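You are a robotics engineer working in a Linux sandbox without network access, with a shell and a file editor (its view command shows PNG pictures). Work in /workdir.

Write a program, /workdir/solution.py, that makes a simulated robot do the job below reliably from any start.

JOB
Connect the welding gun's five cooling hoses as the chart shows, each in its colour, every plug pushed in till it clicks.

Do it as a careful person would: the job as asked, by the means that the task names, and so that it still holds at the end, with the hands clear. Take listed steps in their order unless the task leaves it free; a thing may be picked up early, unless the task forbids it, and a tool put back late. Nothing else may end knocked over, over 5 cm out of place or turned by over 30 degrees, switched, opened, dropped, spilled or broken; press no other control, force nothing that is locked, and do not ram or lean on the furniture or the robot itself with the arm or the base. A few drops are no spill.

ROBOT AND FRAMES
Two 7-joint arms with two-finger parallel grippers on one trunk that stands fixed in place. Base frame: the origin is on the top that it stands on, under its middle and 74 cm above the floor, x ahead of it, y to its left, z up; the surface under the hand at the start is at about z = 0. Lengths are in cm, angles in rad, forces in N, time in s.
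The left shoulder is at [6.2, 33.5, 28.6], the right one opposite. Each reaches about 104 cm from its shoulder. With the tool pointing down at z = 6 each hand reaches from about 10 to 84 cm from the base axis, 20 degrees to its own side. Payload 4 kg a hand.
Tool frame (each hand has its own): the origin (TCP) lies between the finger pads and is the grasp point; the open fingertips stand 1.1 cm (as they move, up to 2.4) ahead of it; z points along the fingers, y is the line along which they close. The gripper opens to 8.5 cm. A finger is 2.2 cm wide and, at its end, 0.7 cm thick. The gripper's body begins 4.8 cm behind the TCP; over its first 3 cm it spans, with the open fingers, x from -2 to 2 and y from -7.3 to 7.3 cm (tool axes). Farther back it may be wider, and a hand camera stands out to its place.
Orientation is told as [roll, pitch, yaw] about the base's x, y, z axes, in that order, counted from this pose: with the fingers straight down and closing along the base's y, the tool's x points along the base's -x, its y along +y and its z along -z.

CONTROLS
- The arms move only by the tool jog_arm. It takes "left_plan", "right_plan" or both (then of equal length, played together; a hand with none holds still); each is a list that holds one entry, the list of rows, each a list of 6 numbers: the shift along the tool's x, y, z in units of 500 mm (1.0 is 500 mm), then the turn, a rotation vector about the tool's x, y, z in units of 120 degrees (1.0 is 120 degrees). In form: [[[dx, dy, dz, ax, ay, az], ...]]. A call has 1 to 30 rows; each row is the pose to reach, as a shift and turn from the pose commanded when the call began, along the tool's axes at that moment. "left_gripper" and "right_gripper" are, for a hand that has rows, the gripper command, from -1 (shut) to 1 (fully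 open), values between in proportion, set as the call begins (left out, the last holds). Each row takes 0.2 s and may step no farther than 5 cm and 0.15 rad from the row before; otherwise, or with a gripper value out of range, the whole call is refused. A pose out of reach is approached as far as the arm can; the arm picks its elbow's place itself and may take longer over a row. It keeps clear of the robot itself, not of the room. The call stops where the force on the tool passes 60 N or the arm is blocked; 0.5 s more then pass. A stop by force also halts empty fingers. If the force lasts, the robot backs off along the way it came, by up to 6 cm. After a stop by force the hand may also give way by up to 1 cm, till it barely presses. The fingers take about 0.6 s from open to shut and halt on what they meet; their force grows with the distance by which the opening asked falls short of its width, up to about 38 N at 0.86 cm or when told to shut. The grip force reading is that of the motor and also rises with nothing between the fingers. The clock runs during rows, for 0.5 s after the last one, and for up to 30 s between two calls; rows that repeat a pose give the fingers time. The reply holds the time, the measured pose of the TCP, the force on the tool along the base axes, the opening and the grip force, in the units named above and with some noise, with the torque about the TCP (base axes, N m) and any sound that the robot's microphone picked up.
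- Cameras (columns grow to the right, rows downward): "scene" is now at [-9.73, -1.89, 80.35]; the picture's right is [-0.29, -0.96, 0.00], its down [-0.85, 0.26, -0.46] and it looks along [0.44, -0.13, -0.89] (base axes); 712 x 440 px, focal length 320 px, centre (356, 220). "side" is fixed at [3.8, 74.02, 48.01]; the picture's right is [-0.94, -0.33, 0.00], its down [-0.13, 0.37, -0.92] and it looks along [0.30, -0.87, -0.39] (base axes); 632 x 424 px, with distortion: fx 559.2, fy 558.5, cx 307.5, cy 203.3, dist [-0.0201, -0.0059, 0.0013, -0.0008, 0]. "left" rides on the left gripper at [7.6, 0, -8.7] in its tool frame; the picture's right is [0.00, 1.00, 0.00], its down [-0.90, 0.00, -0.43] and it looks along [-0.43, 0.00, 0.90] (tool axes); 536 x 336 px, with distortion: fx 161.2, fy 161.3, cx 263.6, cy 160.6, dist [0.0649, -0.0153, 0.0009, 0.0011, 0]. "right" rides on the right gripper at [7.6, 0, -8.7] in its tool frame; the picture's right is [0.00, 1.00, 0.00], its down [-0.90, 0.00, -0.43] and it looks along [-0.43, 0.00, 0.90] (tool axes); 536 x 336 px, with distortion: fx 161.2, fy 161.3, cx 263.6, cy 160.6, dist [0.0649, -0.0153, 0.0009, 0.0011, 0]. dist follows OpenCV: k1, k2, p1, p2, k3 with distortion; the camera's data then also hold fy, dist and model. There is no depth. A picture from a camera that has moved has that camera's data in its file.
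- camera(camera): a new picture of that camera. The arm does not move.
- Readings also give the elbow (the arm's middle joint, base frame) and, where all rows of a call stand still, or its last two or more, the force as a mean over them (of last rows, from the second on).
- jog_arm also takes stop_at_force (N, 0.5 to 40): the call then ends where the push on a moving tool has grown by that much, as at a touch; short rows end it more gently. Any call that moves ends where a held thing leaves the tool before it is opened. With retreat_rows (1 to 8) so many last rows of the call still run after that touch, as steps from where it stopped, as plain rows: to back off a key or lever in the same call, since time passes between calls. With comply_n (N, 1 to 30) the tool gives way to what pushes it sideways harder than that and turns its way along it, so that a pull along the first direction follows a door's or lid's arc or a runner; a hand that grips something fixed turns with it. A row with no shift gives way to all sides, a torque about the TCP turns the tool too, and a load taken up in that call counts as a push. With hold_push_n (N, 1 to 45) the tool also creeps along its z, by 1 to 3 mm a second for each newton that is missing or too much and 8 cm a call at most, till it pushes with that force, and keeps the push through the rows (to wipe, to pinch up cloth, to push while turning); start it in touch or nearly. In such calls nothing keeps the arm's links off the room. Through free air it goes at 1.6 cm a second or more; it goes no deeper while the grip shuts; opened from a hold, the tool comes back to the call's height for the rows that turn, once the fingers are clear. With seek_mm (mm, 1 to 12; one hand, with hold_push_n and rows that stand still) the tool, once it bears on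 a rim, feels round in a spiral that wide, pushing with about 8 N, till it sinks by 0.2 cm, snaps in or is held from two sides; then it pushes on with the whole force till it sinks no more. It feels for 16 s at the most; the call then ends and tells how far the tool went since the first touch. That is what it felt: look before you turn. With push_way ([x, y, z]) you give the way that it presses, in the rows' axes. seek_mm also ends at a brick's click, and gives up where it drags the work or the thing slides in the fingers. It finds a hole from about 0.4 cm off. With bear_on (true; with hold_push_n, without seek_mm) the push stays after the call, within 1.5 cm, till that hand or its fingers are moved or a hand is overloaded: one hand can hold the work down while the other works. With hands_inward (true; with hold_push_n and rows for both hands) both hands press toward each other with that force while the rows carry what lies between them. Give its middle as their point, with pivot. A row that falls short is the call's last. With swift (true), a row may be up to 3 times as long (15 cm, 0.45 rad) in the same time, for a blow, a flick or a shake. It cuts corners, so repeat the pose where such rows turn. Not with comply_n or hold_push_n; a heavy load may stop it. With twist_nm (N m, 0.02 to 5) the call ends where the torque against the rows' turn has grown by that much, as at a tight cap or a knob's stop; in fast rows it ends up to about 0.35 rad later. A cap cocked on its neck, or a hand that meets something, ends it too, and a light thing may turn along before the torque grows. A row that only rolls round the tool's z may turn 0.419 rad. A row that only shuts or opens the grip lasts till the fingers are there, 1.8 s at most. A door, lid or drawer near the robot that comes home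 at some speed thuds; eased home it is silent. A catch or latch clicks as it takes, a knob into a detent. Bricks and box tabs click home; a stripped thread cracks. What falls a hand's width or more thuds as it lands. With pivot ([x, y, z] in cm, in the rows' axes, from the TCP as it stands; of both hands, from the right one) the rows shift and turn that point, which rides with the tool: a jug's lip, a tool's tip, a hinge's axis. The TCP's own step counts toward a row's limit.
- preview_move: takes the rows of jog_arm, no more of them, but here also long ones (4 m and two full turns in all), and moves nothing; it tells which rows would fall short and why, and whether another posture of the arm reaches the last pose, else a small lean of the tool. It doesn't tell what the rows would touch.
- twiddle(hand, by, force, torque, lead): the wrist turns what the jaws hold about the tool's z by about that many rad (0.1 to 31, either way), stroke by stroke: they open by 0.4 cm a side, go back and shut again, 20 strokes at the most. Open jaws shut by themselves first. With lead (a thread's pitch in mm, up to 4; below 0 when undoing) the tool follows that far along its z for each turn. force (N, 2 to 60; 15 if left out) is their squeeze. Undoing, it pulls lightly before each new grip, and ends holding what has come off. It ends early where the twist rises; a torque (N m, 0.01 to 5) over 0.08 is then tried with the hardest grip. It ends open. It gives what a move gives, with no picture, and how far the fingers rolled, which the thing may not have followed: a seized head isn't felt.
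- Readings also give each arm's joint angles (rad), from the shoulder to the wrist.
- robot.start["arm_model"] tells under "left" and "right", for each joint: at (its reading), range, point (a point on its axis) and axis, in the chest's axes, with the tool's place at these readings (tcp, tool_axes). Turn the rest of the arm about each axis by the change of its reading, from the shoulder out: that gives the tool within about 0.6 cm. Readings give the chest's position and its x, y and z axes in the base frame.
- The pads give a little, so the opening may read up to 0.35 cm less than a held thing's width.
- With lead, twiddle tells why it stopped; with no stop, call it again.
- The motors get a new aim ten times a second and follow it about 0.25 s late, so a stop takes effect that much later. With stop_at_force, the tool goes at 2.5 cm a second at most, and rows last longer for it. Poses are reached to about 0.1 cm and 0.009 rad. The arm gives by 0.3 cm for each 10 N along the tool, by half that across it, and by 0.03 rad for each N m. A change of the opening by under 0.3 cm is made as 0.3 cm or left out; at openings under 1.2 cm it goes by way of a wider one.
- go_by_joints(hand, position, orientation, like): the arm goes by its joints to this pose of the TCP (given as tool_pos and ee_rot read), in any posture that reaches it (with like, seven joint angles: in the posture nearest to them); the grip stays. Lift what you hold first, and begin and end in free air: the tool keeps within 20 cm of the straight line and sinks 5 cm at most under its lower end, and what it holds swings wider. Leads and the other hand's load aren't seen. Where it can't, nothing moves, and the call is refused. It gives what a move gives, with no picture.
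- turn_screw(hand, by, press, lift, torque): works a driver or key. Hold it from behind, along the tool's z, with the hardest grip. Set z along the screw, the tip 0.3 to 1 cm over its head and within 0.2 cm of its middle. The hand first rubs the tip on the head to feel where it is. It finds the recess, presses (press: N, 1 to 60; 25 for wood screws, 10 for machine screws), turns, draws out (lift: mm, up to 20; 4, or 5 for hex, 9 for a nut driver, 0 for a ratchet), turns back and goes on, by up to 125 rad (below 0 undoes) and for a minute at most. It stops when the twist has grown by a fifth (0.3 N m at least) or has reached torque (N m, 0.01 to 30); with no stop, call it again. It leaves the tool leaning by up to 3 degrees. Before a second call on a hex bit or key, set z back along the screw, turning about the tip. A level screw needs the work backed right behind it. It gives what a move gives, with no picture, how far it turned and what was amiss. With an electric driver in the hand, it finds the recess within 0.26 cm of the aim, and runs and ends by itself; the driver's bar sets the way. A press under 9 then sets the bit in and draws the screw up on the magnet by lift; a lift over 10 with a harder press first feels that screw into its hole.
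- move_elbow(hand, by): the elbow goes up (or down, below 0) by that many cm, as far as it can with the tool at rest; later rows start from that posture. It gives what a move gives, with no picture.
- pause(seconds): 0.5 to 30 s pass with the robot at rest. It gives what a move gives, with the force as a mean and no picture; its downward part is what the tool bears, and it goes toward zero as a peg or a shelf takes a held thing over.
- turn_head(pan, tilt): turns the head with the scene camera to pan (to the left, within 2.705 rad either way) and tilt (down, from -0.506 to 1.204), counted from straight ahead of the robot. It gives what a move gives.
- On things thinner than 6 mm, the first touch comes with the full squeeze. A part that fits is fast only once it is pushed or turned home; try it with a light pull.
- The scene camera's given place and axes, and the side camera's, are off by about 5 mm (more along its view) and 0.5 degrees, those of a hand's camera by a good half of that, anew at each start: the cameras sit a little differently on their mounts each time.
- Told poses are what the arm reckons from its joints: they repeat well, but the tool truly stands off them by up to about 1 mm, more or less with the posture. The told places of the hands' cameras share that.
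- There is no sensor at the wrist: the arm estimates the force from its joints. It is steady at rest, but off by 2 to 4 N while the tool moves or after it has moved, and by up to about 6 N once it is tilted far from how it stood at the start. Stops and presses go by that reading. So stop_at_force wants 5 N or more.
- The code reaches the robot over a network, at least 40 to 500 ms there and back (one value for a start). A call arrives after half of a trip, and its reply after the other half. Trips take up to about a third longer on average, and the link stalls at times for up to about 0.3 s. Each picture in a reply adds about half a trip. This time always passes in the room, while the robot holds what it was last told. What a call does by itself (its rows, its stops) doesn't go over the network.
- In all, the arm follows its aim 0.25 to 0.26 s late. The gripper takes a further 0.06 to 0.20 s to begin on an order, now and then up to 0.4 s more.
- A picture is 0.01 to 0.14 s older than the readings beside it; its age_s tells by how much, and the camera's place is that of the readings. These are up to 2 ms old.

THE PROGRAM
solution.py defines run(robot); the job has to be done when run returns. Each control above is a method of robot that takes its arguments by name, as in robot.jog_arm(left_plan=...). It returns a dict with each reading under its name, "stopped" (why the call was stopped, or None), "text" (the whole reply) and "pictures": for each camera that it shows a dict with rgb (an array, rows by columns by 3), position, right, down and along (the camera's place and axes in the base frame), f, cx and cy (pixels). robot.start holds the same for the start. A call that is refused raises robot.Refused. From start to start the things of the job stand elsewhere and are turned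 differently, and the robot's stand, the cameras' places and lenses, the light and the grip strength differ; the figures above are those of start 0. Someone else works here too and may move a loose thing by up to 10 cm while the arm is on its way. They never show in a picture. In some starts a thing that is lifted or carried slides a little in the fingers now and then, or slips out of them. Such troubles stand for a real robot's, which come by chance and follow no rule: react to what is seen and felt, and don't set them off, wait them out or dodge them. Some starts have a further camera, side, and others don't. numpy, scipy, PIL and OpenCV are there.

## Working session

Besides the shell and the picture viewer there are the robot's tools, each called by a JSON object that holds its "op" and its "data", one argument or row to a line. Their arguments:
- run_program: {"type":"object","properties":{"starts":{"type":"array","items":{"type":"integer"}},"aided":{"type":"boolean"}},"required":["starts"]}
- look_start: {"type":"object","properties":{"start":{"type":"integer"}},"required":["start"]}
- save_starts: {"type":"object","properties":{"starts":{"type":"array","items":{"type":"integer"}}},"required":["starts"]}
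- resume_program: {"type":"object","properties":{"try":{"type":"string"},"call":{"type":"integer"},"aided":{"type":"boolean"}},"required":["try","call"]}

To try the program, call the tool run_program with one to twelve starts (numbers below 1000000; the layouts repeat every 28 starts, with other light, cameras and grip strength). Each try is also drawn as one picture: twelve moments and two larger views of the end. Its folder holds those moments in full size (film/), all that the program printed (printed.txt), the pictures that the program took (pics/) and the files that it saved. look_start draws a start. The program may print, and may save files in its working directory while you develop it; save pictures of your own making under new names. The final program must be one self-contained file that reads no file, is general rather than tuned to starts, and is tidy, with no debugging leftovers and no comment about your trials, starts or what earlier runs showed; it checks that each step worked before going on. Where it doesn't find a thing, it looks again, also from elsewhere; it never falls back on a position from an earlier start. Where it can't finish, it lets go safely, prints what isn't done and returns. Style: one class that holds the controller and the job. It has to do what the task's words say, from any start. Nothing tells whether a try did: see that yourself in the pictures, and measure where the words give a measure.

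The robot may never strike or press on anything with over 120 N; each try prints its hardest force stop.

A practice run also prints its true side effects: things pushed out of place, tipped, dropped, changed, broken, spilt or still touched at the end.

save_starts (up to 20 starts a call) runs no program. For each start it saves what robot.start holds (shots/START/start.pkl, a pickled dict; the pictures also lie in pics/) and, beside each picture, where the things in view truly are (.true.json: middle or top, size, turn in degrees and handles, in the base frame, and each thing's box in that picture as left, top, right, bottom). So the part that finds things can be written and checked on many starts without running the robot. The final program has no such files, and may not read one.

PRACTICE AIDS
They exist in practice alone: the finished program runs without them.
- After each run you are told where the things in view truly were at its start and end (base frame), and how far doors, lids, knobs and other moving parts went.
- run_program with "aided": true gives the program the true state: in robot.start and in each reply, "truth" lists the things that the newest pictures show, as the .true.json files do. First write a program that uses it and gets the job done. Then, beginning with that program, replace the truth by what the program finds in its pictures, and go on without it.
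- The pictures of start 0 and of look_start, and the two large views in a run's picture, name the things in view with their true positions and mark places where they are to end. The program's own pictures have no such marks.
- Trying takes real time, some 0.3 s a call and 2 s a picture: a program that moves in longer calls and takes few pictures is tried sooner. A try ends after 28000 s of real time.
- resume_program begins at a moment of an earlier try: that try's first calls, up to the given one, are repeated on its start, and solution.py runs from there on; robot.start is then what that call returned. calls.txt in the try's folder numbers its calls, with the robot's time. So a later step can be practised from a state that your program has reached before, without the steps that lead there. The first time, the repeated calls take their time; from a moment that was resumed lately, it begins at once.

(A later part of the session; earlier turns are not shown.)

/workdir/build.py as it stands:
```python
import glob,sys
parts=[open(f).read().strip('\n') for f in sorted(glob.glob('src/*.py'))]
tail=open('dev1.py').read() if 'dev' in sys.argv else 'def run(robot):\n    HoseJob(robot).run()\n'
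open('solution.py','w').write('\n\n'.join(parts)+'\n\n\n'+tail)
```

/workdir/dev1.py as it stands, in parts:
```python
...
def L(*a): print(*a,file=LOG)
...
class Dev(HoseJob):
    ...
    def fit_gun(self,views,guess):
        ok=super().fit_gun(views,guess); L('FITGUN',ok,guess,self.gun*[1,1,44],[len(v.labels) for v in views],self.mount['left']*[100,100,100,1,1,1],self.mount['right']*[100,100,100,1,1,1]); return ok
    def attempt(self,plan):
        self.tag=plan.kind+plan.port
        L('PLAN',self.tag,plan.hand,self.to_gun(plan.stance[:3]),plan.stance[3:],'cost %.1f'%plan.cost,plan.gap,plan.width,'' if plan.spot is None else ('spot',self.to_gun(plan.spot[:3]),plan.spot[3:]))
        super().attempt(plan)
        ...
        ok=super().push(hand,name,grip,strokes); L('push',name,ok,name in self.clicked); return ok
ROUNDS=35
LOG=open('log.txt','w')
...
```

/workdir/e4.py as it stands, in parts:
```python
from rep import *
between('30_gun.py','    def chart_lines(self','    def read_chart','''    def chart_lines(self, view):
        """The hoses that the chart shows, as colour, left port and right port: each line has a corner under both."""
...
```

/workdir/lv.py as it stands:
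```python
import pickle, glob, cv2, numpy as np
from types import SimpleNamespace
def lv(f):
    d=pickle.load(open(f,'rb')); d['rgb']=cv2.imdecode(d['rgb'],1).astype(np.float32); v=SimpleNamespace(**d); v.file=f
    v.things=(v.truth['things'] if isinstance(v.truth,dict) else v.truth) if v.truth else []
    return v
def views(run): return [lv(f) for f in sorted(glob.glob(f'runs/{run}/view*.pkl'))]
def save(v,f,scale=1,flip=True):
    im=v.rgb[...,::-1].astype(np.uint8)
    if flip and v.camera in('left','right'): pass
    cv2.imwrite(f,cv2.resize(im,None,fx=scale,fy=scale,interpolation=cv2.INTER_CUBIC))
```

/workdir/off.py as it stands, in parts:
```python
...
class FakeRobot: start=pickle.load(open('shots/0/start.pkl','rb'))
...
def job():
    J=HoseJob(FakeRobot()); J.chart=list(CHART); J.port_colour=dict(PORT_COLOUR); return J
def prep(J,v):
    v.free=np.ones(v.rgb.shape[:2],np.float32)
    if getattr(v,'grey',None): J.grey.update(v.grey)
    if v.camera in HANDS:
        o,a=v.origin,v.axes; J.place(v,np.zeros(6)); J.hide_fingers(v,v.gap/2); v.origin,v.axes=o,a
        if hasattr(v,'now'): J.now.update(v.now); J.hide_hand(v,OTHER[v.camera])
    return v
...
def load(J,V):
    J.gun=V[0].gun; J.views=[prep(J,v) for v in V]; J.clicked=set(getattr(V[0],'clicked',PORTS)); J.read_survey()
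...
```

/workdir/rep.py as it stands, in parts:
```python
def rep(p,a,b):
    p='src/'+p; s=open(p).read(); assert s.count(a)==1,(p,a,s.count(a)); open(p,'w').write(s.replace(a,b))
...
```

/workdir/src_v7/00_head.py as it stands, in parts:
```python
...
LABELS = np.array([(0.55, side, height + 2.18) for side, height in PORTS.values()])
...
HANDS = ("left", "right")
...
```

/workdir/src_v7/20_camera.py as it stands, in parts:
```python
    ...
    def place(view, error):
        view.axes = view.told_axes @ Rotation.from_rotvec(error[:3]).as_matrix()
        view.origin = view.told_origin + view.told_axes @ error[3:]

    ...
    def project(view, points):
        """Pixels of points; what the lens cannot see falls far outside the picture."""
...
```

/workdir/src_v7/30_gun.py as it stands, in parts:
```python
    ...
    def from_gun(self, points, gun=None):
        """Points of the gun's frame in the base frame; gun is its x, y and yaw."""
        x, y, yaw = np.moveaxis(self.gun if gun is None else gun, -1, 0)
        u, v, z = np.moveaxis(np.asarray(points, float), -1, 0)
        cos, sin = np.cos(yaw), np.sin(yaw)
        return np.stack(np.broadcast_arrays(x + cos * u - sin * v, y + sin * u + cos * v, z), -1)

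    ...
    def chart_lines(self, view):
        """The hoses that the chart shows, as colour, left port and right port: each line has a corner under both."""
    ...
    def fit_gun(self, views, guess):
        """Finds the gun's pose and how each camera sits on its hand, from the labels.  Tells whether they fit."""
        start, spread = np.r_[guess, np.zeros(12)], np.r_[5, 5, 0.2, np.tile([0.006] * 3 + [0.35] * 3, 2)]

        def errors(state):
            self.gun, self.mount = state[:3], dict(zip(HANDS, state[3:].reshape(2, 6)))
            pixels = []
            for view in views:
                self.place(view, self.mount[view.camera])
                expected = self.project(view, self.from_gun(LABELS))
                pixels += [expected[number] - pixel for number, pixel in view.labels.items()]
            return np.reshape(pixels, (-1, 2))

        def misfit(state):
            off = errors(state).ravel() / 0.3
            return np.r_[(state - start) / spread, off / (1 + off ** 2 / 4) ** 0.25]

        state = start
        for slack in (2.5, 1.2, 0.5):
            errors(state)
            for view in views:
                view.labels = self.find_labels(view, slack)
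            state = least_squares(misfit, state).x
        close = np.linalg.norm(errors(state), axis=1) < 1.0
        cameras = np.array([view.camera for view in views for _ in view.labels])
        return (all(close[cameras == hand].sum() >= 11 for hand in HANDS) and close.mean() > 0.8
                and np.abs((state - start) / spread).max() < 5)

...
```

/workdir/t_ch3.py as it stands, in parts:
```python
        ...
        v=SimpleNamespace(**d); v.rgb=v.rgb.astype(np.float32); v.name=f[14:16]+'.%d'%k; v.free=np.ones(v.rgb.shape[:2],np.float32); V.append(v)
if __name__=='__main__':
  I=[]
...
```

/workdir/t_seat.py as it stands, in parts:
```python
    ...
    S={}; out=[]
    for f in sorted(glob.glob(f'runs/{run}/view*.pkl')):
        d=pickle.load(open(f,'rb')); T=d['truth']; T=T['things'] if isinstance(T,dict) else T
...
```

```bash
cd /workdir && python - <<'E'
from rep import *
rep('30_gun.py','axis=1) < 1.0','axis=1) < 2.2')
E
python build.py dev; python - <<'E'
import pickle
s=pickle.load(open('/workdir/shots/0/start.pkl','rb')); print(s['arm_model']['left']); print([k for k in s])
E
```

```text
{'at': [0.43022, 0.20926, -0.30369, 1.5125, 0.06266, 1.42942, 2.40524], 'range': [[-3.05433, 3.05433], [-2.19911, 2.19911], [-3.05433, 3.05433], [0.03491, 2.53073], [-3.05433, 3.05433], [-2.04204, 2.04204], [-3.05433, 3.05433]], 'point': [[6.0, 33.0, -12.83], [6.22, 33.49, 0.0], [10.46, 32.24, 20.58], [14.01, 29.95, 41.2], [28.88, 15.61, 38.3], [36.63, 8.55, 36.81], [36.62, 8.54, 20.06]], 'axis': [[0.0, 0.0, -1.0], [0.4171, 0.9089, 0.0], [0.1889, -0.0867, 0.9782], [0.6639, 0.7452, -0.0622], [0.7334, -0.6651, -0.141], [0.6718, 0.7408, -0.0001], [-0.0002, 0.0, -1.0]], 'slides': [False, False, False, False, False, False, False], 'tcp': [36.62, 8.54, 5.86], 'tool_axes':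 [[-1.0, 0.0001, 0.0002], [0.0001, 1.0, 0.0], [-0.0002, 0.0, -1.0]]}
['stopped', 'text', 'time_s', 'left_tool_pos', 'left_ee_rot', 'left_wrist_force', 'left_torque', 'left_finger_gap', 'left_grip_force', 'left_joint angles', 'left_elbow', 'right_tool_pos', 'right_ee_rot', 'right_wrist_force', 'right_torque', 'right_finger_gap', 'right_grip_force', 'right_joint angles', 'right_elbow', 'chest position', 'chest axes', 'head pan, tilt', 'pictures', 'arm_model']
```

{"op": "run_program", "data": {
  "starts": [140,141],
  "aided": true
}}

```text
start 140: the program ran to its end; ended at 1534 s after 813 calls; force stops 0; side effects: none; picture: runs/027_start140/film.png
truly, at the start (base frame, cm): blue cooling hose middle [26.1, -4.2, 0.4]; blue hose plug middle [27.2, 19.6, 0.8], turned 176.0 degrees; blue hose plug middle [26.2, -28.1, 0.8], turned 2.0 degrees; blue cooling hose middle [39.5, -11.6, 0.4]; blue hose plug middle [44.0, 11.8, 0.8], turned 170.0 degrees; blue hose plug middle [36.2, -35.3, 0.8], turned -9.0 degrees; yellow cooling hose middle [43.4, -12.9, 0.6]; yellow hose plug middle [40.9, 4.3, 0.9], turned 25.0 degrees; yellow hose plug middle [45.2, -30.2, 0.8], turned -174.0 degrees; red cooling hose middle [20.1, -9.1, 0.4]; red hose plug middle [14.7, 19.9, 0.8], turned 14.0 degrees; red hose plug middle [24.5, -38.1, 0.8], turned 11.0 degrees; red cooling hose middle [32.9, -6.3, 0.4]; red hose plug middle [32.4, 23.1, 0.8], turned 4.0 degrees; red hose plug middle [32.5, -35.7, 0.8], turned 1.0 degrees; wiper caddy middle [41.5, 39.0, 3.0], turned -90.0 degrees
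truly, at the end (base frame, cm): blue cooling hose middle [36.6, -4.8, 3.7]; blue hose plug middle [47.5, 4.9, 4.5], turned 89.0 degrees; blue hose plug middle [47.5, -5.5, 6.0], turned 91.0 degrees; blue cooling hose middle [36.5, -11.7, 2.6]; blue hose plug middle [47.5, 0.6, 4.5], turned 98.0 degrees; blue hose plug middle [47.5, -25.8, 3.6], turned 76.0 degrees; yellow cooling hose middle [38.2, -13.6, 6.0]; yellow hose plug middle [47.5, -10.5, 6.0], turned 102.0 degrees; yellow hose plug middle [47.5, -16.5, 9.2], turned -88.0 degrees; red cooling hose middle [35.0, -3.9, 3.7]; red hose plug middle [47.5, 13.5, 4.5], turned 92.0 degrees; red hose plug middle [47.5, -20.8, 9.2], turned 66.0 degrees; red cooling hose middle [35.7, -10.1, 2.1]; red hose plug middle [47.5, 9.2, 4.5], turned 109.0 degrees; red hose plug middle [47.5, -30.1, 3.6], turned 87.0 degrees; wiper caddy middle [41.5, 39.0, 3.0], turned -90.0 degrees
Port E: the plug has slid too far in the fingers.
All five hoses are connected and have clicked.

start 141: the program ran to its end; ended at 1085 s after 582 calls; force stops 0; side effects: none; picture: runs/027_start141/film.png
truly, at the start (base frame, cm): blue cooling hose middle [30.4, -25.8, 0.4]; blue hose plug middle [26.0, -2.4, 0.8], turned -172.0 degrees; blue hose plug middle [39.6, -47.5, 0.8], turned 29.0 degrees; blue cooling hose middle [38.3, -28.8, 0.7]; blue hose plug middle [28.9, -6.8, 0.8], turned -155.0 degrees; blue hose plug middle [46.1, -51.4, 0.8], turned 14.0 degrees; yellow cooling hose middle [45.4, -12.5, 0.5]; yellow hose plug middle [44.0, 4.9, 0.8], turned 174.0 degrees; yellow hose plug middle [46.4, -29.9, 0.8], turned 176.0 degrees; red cooling hose middle [25.5, -16.7, 0.4]; red hose plug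 middle [22.9, 12.6, 0.8], turned 8.0 degrees; red hose plug middle [27.0, -46.1, 0.8], turned 4.0 degrees; red cooling hose middle [36.9, -17.3, 0.6]; red hose plug middle [41.0, 11.7, 0.8], turned -6.0 degrees; red hose plug middle [29.0, -45.5, 0.9], turned 97.0 degrees
truly, at the end (base frame, cm): blue cooling hose middle [35.2, -5.5, 3.0]; blue hose plug middle [47.5, -0.1, 4.5], turned 90.0 degrees; blue hose plug middle [47.5, -10.5, 6.0], turned 41.0 degrees; blue cooling hose middle [36.5, -17.6, 2.5]; blue hose plug middle [47.5, -4.4, 4.5], turned 94.0 degrees; blue hose plug middle [47.5, -30.8, 3.6], turned 89.0 degrees; yellow cooling hose middle [38.0, -18.6, 6.9]; yellow hose plug middle [47.5, -15.5, 6.0], turned -91.0 degrees; yellow hose plug middle [47.5, -21.5, 9.2], turned -89.0 degrees; red cooling hose middle [34.8, -8.9, 4.3]; red hose plug middle [47.5, 8.5, 4.5], turned 98.0 degrees; red hose plug middle [47.5, -25.8, 9.2], turned -88.0 degrees; red cooling hose middle [35.9, -15.5, 1.8]; red hose plug middle [47.5, 4.2, 4.5], turned -114.0 degrees; red hose plug middle [47.5, -35.1, 3.6], turned 88.0 degrees; wiper caddy middle [41.5, 34.0, 3.0], turned -90.0 degrees
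Port G: the fingers do not hold what they should.
All five hoses are connected and have clicked.
```

```bash
cd /workdir; grep -E "^(PLAN|push|TROUBLE|grip view|FITGUN|== )" runs/027_start140/log.txt | cut -c1-200
```

```text
FITGUN True [48.75 13.5  -0.  ] [48.62 13.48 -0.04] [3, 6, 10, 10, 3, 3, 8, 10, 5, 3] [ 0.67 -0.18 -0.    0.18  0.29 -0.12] [-0.08  0.78  0.1  -0.18  0.07 -0.28]
== survey0 t=125 view12 r0.94[-33.7, 5.9, 0.7] r0.93[-16.1, 9.2, 0.8] r0.91[-24.0, -51.2, 1.0] r0.90[-16.0, -48.8, 1.0] b0.92[-21.3, 5.7, 0.7] b0.91[-4.6, -2.1, 0.8] b0.91[-12.2, -48.5, 0.9] b0.91[-22
PLAN connectG right [ -3.33 -43.14   0.77] [-1.48  0.26  0.24] cost 7.0 2.4 1.6 
grip view 23 prior [0.25 2.42] 0.299 seen [0.37 2.48] 0.291 true [0.21 2.54] 0.342 tip y 0.07 
push G False False
push G True True
== survey1 t=220 view26 r0.95[-33.8, 5.9, 0.7] r0.94[-16.2, 9.2, 0.8] r0.91[-24.0, -51.1, 1.0] r0.90[-16.0, -48.8, 0.9] b0.92[-21.3, 5.7, 0.7] b0.92[-4.7, -2.1, 0.8] b0.91[-22.3, -41.2, 0.9] b0.91[-12
PLAN regripF left [-14.29  -8.41   0.78] [ 0.95 -0.17  0.35] cost 5.9 2.4 1.6 ('spot', array([-10.77,  -6.62,   0.71]), array([ 0.95, -0.  ,  0.  ]))
grip view 37 prior [0.22 2.14] 0.293 seen [0.45 2.11] 0.283 true [0.85 2.44] -2.320 tip y -1.91 
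push F True False
== survey2 t=320 view40 r0.95[-33.8, 5.9, 0.7] r0.93[-16.2, 9.2, 0.8] r0.91[-24.0, -51.2, 1.0] r0.90[-16.0, -48.8, 0.9] b0.92[-21.4, 5.7, 0.7] b0.91[-4.7, -2.1, 0.8] b0.90[-12.2, -48.5, 0.9] b0.89[-22
PLAN connectF right [ -2.27 -24.     5.41] [-0.    0.15  0.  ] cost 0.7 2.4 1.6 
grip view 50 prior [0.2  1.85] 0.154 seen [0.41 1.83] 0.146 true [0.86 2.11] -2.443 tip y -1.76 
push F True True
== survey3 t=398 view53 r0.95[-33.8, 5.9, 0.8] r0.94[-16.2, 9.2, 0.8] r0.91[-24.0, -51.2, 0.9] r0.90[-16.0, -48.8, 0.9] b0.92[-21.4, 5.7, 0.7] b0.91[-4.7, -2.1, 0.8] b0.91[-22.4, -41.2, 0.9] b0.91[-12
PLAN connectJ right [-12.22 -48.24   0.28] [-1.73  0.13  0.  ] cost 1.0 2.4 1.6 
grip view 64 prior [0.33 1.89] 0.142 seen [0.17 1.92] 0.074 true [0.24 2.02] 0.101 tip y 0.06 
push J False False
push J True True
== survey4 t=488 view67 r0.95[-33.8, 5.9, 0.7] r0.94[-16.2, 9.2, 0.8] r0.91[-24.0, -51.2, 0.9] r0.90[-16.0, -48.8, 0.9] J b0.93[-21.4, 5.7, 0.7] b0.93[-6.6, -5.7, 0.8] b0.92[-22.4, -41.2, 0.9] F G
PLAN connectD left [-6.67 -5.84  0.41] [0.96 0.29 0.  ] cost 0.3 2.4 1.6 
grip view 78 prior [0.36 2.04] 0.301 seen [0.54 2.04] 0.266 true [0.36 2.06] 0.295 tip y -0.06 
push D True True
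== survey5 t=569 view81 r0.95[-33.8, 5.9, 0.7] r0.94[-16.2, 9.2, 0.8] r0.91[-24.0, -51.2, 0.9] r0.91[-16.0, -48.8, 0.9] D J b0.92[-21.4, 5.7, 0.7] b0.91[-22.4, -41.2, 0.9] F G
PLAN connectB left [-16.16   9.     0.42] [1.57 0.3  0.  ] cost 0.2 2.4 1.6 
grip view 92 prior [0.27 2.02] 0.299 seen [0.48 2.18] 0.288 true [0.33 2.14] 0.302 tip y 0.02 
push B True True
== survey6 t=650 view95 B r0.95[-33.8, 5.9, 0.7] r0.92[-15.3, -47.9, 0.9] r0.91[-24.0, -51.2, 1.0] D J b0.94[-21.4, 5.7, 0.7] b0.92[-22.4, -41.2, 1.0] F G
PLAN connectK right [-15.43 -47.71   0.51] [-1.12  0.14 -0.16] cost 3.0 2.4 1.6 
grip view 106 prior [0.31 1.91] 0.144 seen [0.32 2.04] 0.072 true [0.27 2.13] 0.143 tip y -0.13 
push K True True
== survey7 t=736 view109 B K r0.95[-33.7, 5.8, 0.8] r0.91[-24.0, -51.1, 1.0] D J b0.93[-21.4, 5.7, 0.7] b0.91[-22.4, -41.2, 0.9] F G
PLAN connectC left [-21.37   5.49   0.39] [1.56 0.26 0.  ] cost 0.7 2.4 1.6 
grip view 120 prior [0.29 2.06] 0.304 seen [0.54 2.1 ] 0.248 true [0.41 2.1 ] 0.260 tip y 0.15 
push C True True
== survey8 t=822 view123 B K r0.95[-33.8, 5.9, 0.7] r0.91[-24.0, -51.2, 1.0] C D J b0.88[-25.2, -40.2, 0.8] F G
PLAN regripE right [-25.16 -40.21   0.88] [-1.41  0.26 -0.35] cost 7.5 2.4 1.6 ('spot', array([-15.48, -46.7 ,   0.95]), array([-1.86,  0.3 ,  0.  ]))
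grip view 134 prior [0.26 2.09] 0.305 seen [0.26 2.09] 0.305 true [-1.41  1.64] 0.304 tip y 0.06 SAME
push E True False
== survey9 t=926 view137 B K r0.95[-33.8, 5.9, 0.7] r0.92[-24.1, -51.2, 0.9] C D J b0.00[-11.1, -40.3, 0.8]!0.5 F G
PLAN shiftE right [-19.71 -20.97   0.48] [1.76 0.   0.  ] cost 10.2 2.4 0.76 ('spot', array([-20.42, -20.6 ,   0.58]), array([1.65, 0.  , 0.  ]))
== survey10 t=999 view147 B K r0.95[-33.8, 5.9, 0.7] r0.91[-24.1, -51.2, 0.9] C D J b0.59[-10.9, -39.3, 1.0] F G
PLAN shiftE right [-20.29 -22.31   0.2 ] [-1.42  0.    0.  ] cost 10.4 2.4 0.76 ('spot', array([-19.01, -23.96,   0.3 ]), array([-1.45,  0.  ,  0.  ]))
== survey11 t=1063 view157 B K r0.95[-33.8, 5.9, 0.7] r0.92[-24.1, -51.2, 0.9] C D J b0.00[-10.4, -41.7, 0.9] F G
PLAN shiftE right [-19.62 -19.93   0.61] [-1.46  0.    0.  ] cost 11.6 2.4 0.76 ('spot', array([-15.4 , -23.15,   0.62]), array([-1.14,  0.  ,  0.  ]))
== survey12 t=1127 view167 B K r0.95[-33.8, 5.9, 0.8] r0.92[-24.1, -51.2, 0.9] C D J b0.82[-9.3, -44.5, 1.1] F G
PLAN connectE right [ -9.25 -44.46   0.48] [-1.22  0.01  0.08] cost 7.8 2.4 1.6 
grip view 178 prior [0.04 1.82] 0.152 seen [-0.17  2.25] -0.115 true [0.42 2.39] -2.036 tip y 1.40 
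TROUBLE the plug has slid too far in the fingers
== survey13 t=1219 view182 B K r0.95[-33.8, 5.9, 0.7] r0.91[-24.1, -51.2, 0.9] C D J b0.92[-12.3, -45.2, 0.9] F G
PLAN connectH left [-24.14 -51.07   0.39] [-1.33  0.27  0.  ] cost 3.7 2.4 1.6 
grip view 193 prior [0.22 2.12] 0.303 seen [0.45 2.03] 0.320 true [0.26 2.1 ] 0.340 tip y -0.09 
push H True True
== survey14 t=1304 view196 B H K r0.95[-37.6, 4.9, 0.7] C D J b0.93[-12.3, -45.2, 0.9] F G
PLAN connectA right [-37.56   4.69   0.4 ] [1.96 0.27 0.  ] cost 2.5 2.4 1.6 
grip view 207 prior [0.31 2.05] 0.149 seen [0.41 2.04] 0.141 true [0.36 2.01] 0.150 tip y 0.11 
push A True True
== survey15 t=1395 view210 A B H K C D J b0.93[-12.3, -45.2, 0.9] F G
PLAN connectE right [-12.45 -45.04   0.35] [-1.09  0.11 -0.08] cost 1.8 2.4 1.6 
grip view 221 prior [0.3  1.87] 0.146 seen [0.38 2.1 ] 0.027 true [0.84 2.32] -2.026 tip y 1.48 
push E False False
push E False False
push E False False
push E False False
push E False False
grip view 224 prior [0.38 2.1 ] 0.027 seen [0.38 2.05] 0.088 true [0.82 2.37] -2.020 tip y 1.44 
push E True True
== survey16 t=1524 view227 A B H K C D E J F G
```

```bash
cd /workdir && cat > t_k.py <<'E'
from off import *
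M=FakeRobot.start['arm_model']; chest=np.array(FakeRobot.start['chest position'])
def screws(hand,q):
    m=M[hand]; P=np.array(m['point'])+chest; A=np.array(m['axis'],float); tcp=np.array(m['tcp'])+chest
    for k in range(7):
        R=Rotation.from_rotvec(A[k]*(q[k]-m['at'][k])).as_matrix()
        P[k+1:]=(P[k+1:]-P[k])@R.T+P[k]; A[k+1:]=A[k+1:]@R.T; tcp=(tcp-P[k])@R.T+P[k]
    return P,A,tcp
if __name__=='__main__':
 for run in sys.argv[1:]:
  J=job(); V=[]
  for f in sorted(glob.glob(f'runs/{run}/view*.pkl'))[:70]:
    v=lv(f)
    if v.camera in HANDS and (not v.tag or v.tag in('survey0',)): V.append(prep(J,v)); g=v.gun
  J.gun=g; ok=J.fit_gun(V,g); print(run,ok,J.gun,[len(v.labels) for v in V])
  for v in V: v.P,v.A,t=screws(v.camera,v.now[v.camera+'_joint angles'])
  s0=np.r_[J.gun,J.mount['left'],J.mount['right'],np.zeros(14)]
  def res(s):
    J.gun=s[:3]; E=[]
    for v in V:
        k=HANDS.index(v.camera); J.place(v,s[3+6*k:9+6*k]); d=s[15+7*k:22+7*k]
        v.origin=v.origin+d@np.cross(v.A,v.origin-v.P); v.axes=Rotation.from_rotvec(d@v.A).as_matrix()@v.axes
        p=J.project(v,J.from_gun(LABELS)); E+=[p[n]-x for n,x in v.labels.items()]
    return np.ravel(E)
  for sq in (1e-6,0.001,0.01):
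    sp=np.r_[5,5,.2,np.tile([.006]*3+[.35]*3,2),[sq]*14]
    r=least_squares(lambda s:np.r_[res(s)/0.3,(s-np.r_[s0[:3],np.zeros(26)])/sp],s0,loss='soft_l1',f_scale=2); e=res(r.x).reshape(-1,2)
    print(sq,'rms %.3f med %.3f'%(np.sqrt(2*(e**2).mean()),np.median(np.linalg.norm(e,axis=1))),r.x[:3]*[1,1,44],r.x[15:]*1000)
E
python t_k.py 027_start140 027_start141 023_start66
```

```text
027_start140 True [48.6  13.48  0.  ] [3, 6, 10, 10, 3, 3, 8, 10, 5, 3, 0, 2, 5, 4, 0, 2, 2, 6, 4, 0]
1e-06 rms 0.878 med 0.634 [48.6  13.49  0.02] [-0.  0.  0.  0.  0.  0. -0. -0.  0.  0.  0.  0.  0.  0.]
0.001 rms 0.392 med 0.268 [48.6  13.51 -0.06] [ 0.76  2.8   0.2  -0.92  2.68  1.17  0.02 -1.61  0.38 -1.24  1.41  2.32  0.05  0.07]
0.01 rms 0.364 med 0.231 [48.6  13.45 -0.12] [ 1.57  3.22 -0.03 -1.79  2.74  1.83  0.91 -6.   -0.99 -5.84  2.83  3.19  0.83  0.92]
027_start141 True [48.54  8.56 -0.  ] [3, 6, 10, 10, 4, 4, 6, 10, 4, 3, 0, 0, 3, 4, 0, 3, 6, 4, 0, 4]
1e-06 rms 0.394 med 0.329 [48.54  8.56 -0.09] [-0.  0. -0.  0.  0.  0.  0. -0.  0.  0.  0.  0.  0. -0.]
0.001 rms 0.257 med 0.174 [48.53  8.47 -0.12] [ 1.24 -0.78 -0.7   0.95  0.62 -1.55 -0.01 -1.33  0.53  0.51  0.01  0.65  0.6   0.03]
0.01 rms 0.235 med 0.144 [48.51  8.41 -0.16] [ 2.7  -1.26 -0.63  1.47  0.87 -2.33 -0.66 -6.19  0.14 -4.07 -0.68  2.34  2.8   0.06]
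023_start66 True [38.5   8.52  0.  ] [3, 5, 4, 6, 4, 3, 6, 4, 5, 2, 1, 4, 1, 0, 0, 2, 5, 5, 7, 0]
1e-06 rms 0.249 med 0.184 [38.5   8.52  0.  ] [-0. -0.  0. -0. -0. -0. -0. -0.  0.  0.  0.  0.  0.  0.]
0.001 rms 0.212 med 0.152 [38.5   8.52  0.03] [-0.58 -0.35 -0.11 -0.09 -0.24  0.01 -0.02  0.15  0.1  -0.04  0.11  0.47  0.14  0.07]
0.01 rms 0.211 med 0.153 [38.5   8.53  0.04] [-1.1  -0.41 -0.33 -0.08 -0.23  0.09 -0.55  0.87  0.33  0.48 -0.34  0.42  0.48  2.07]
```

```bash
cd /workdir && python - <<'E'
from rep import *
rep('30_gun.py','axis=1) < 2.2','axis=1) < 3.0')
s=open('dev1.py').read()
s=s.replace("""    def attempt(self,plan):""","""    def chart_lines(self,view):
        h=super().chart_lines(view); L('CHART',*[c[0]+a+b for c,a,b in h]); return h
    def match_blocks(self,views,near,span):
        r=super().match_blocks(views,near,span); L('BLOCKS',*r); return r
    def attempt(self,plan):""")
s=s.replace("L('FITGUN',ok,guess,","L('FITGUN',ok,'rms %.2f'%np.sqrt(np.mean([((self.project(v,self.from_gun(LABELS))[n]-p)**2).sum() for v in views for n,p in v.labels.items()])),guess,")
open('dev1.py','w').write(s)
E
python build.py dev; sed -i 's/^ROUNDS=35/ROUNDS=0/' solution.py; tail -6 solution.py
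```

```text
        ok=super().push(hand,name,grip,strokes); L('push',name,ok,name in self.clicked); return ok
ROUNDS=0
LOG=open('log.txt','w')
def run(robot):
    try: Dev(robot).run()
    finally: LOG.flush()
```

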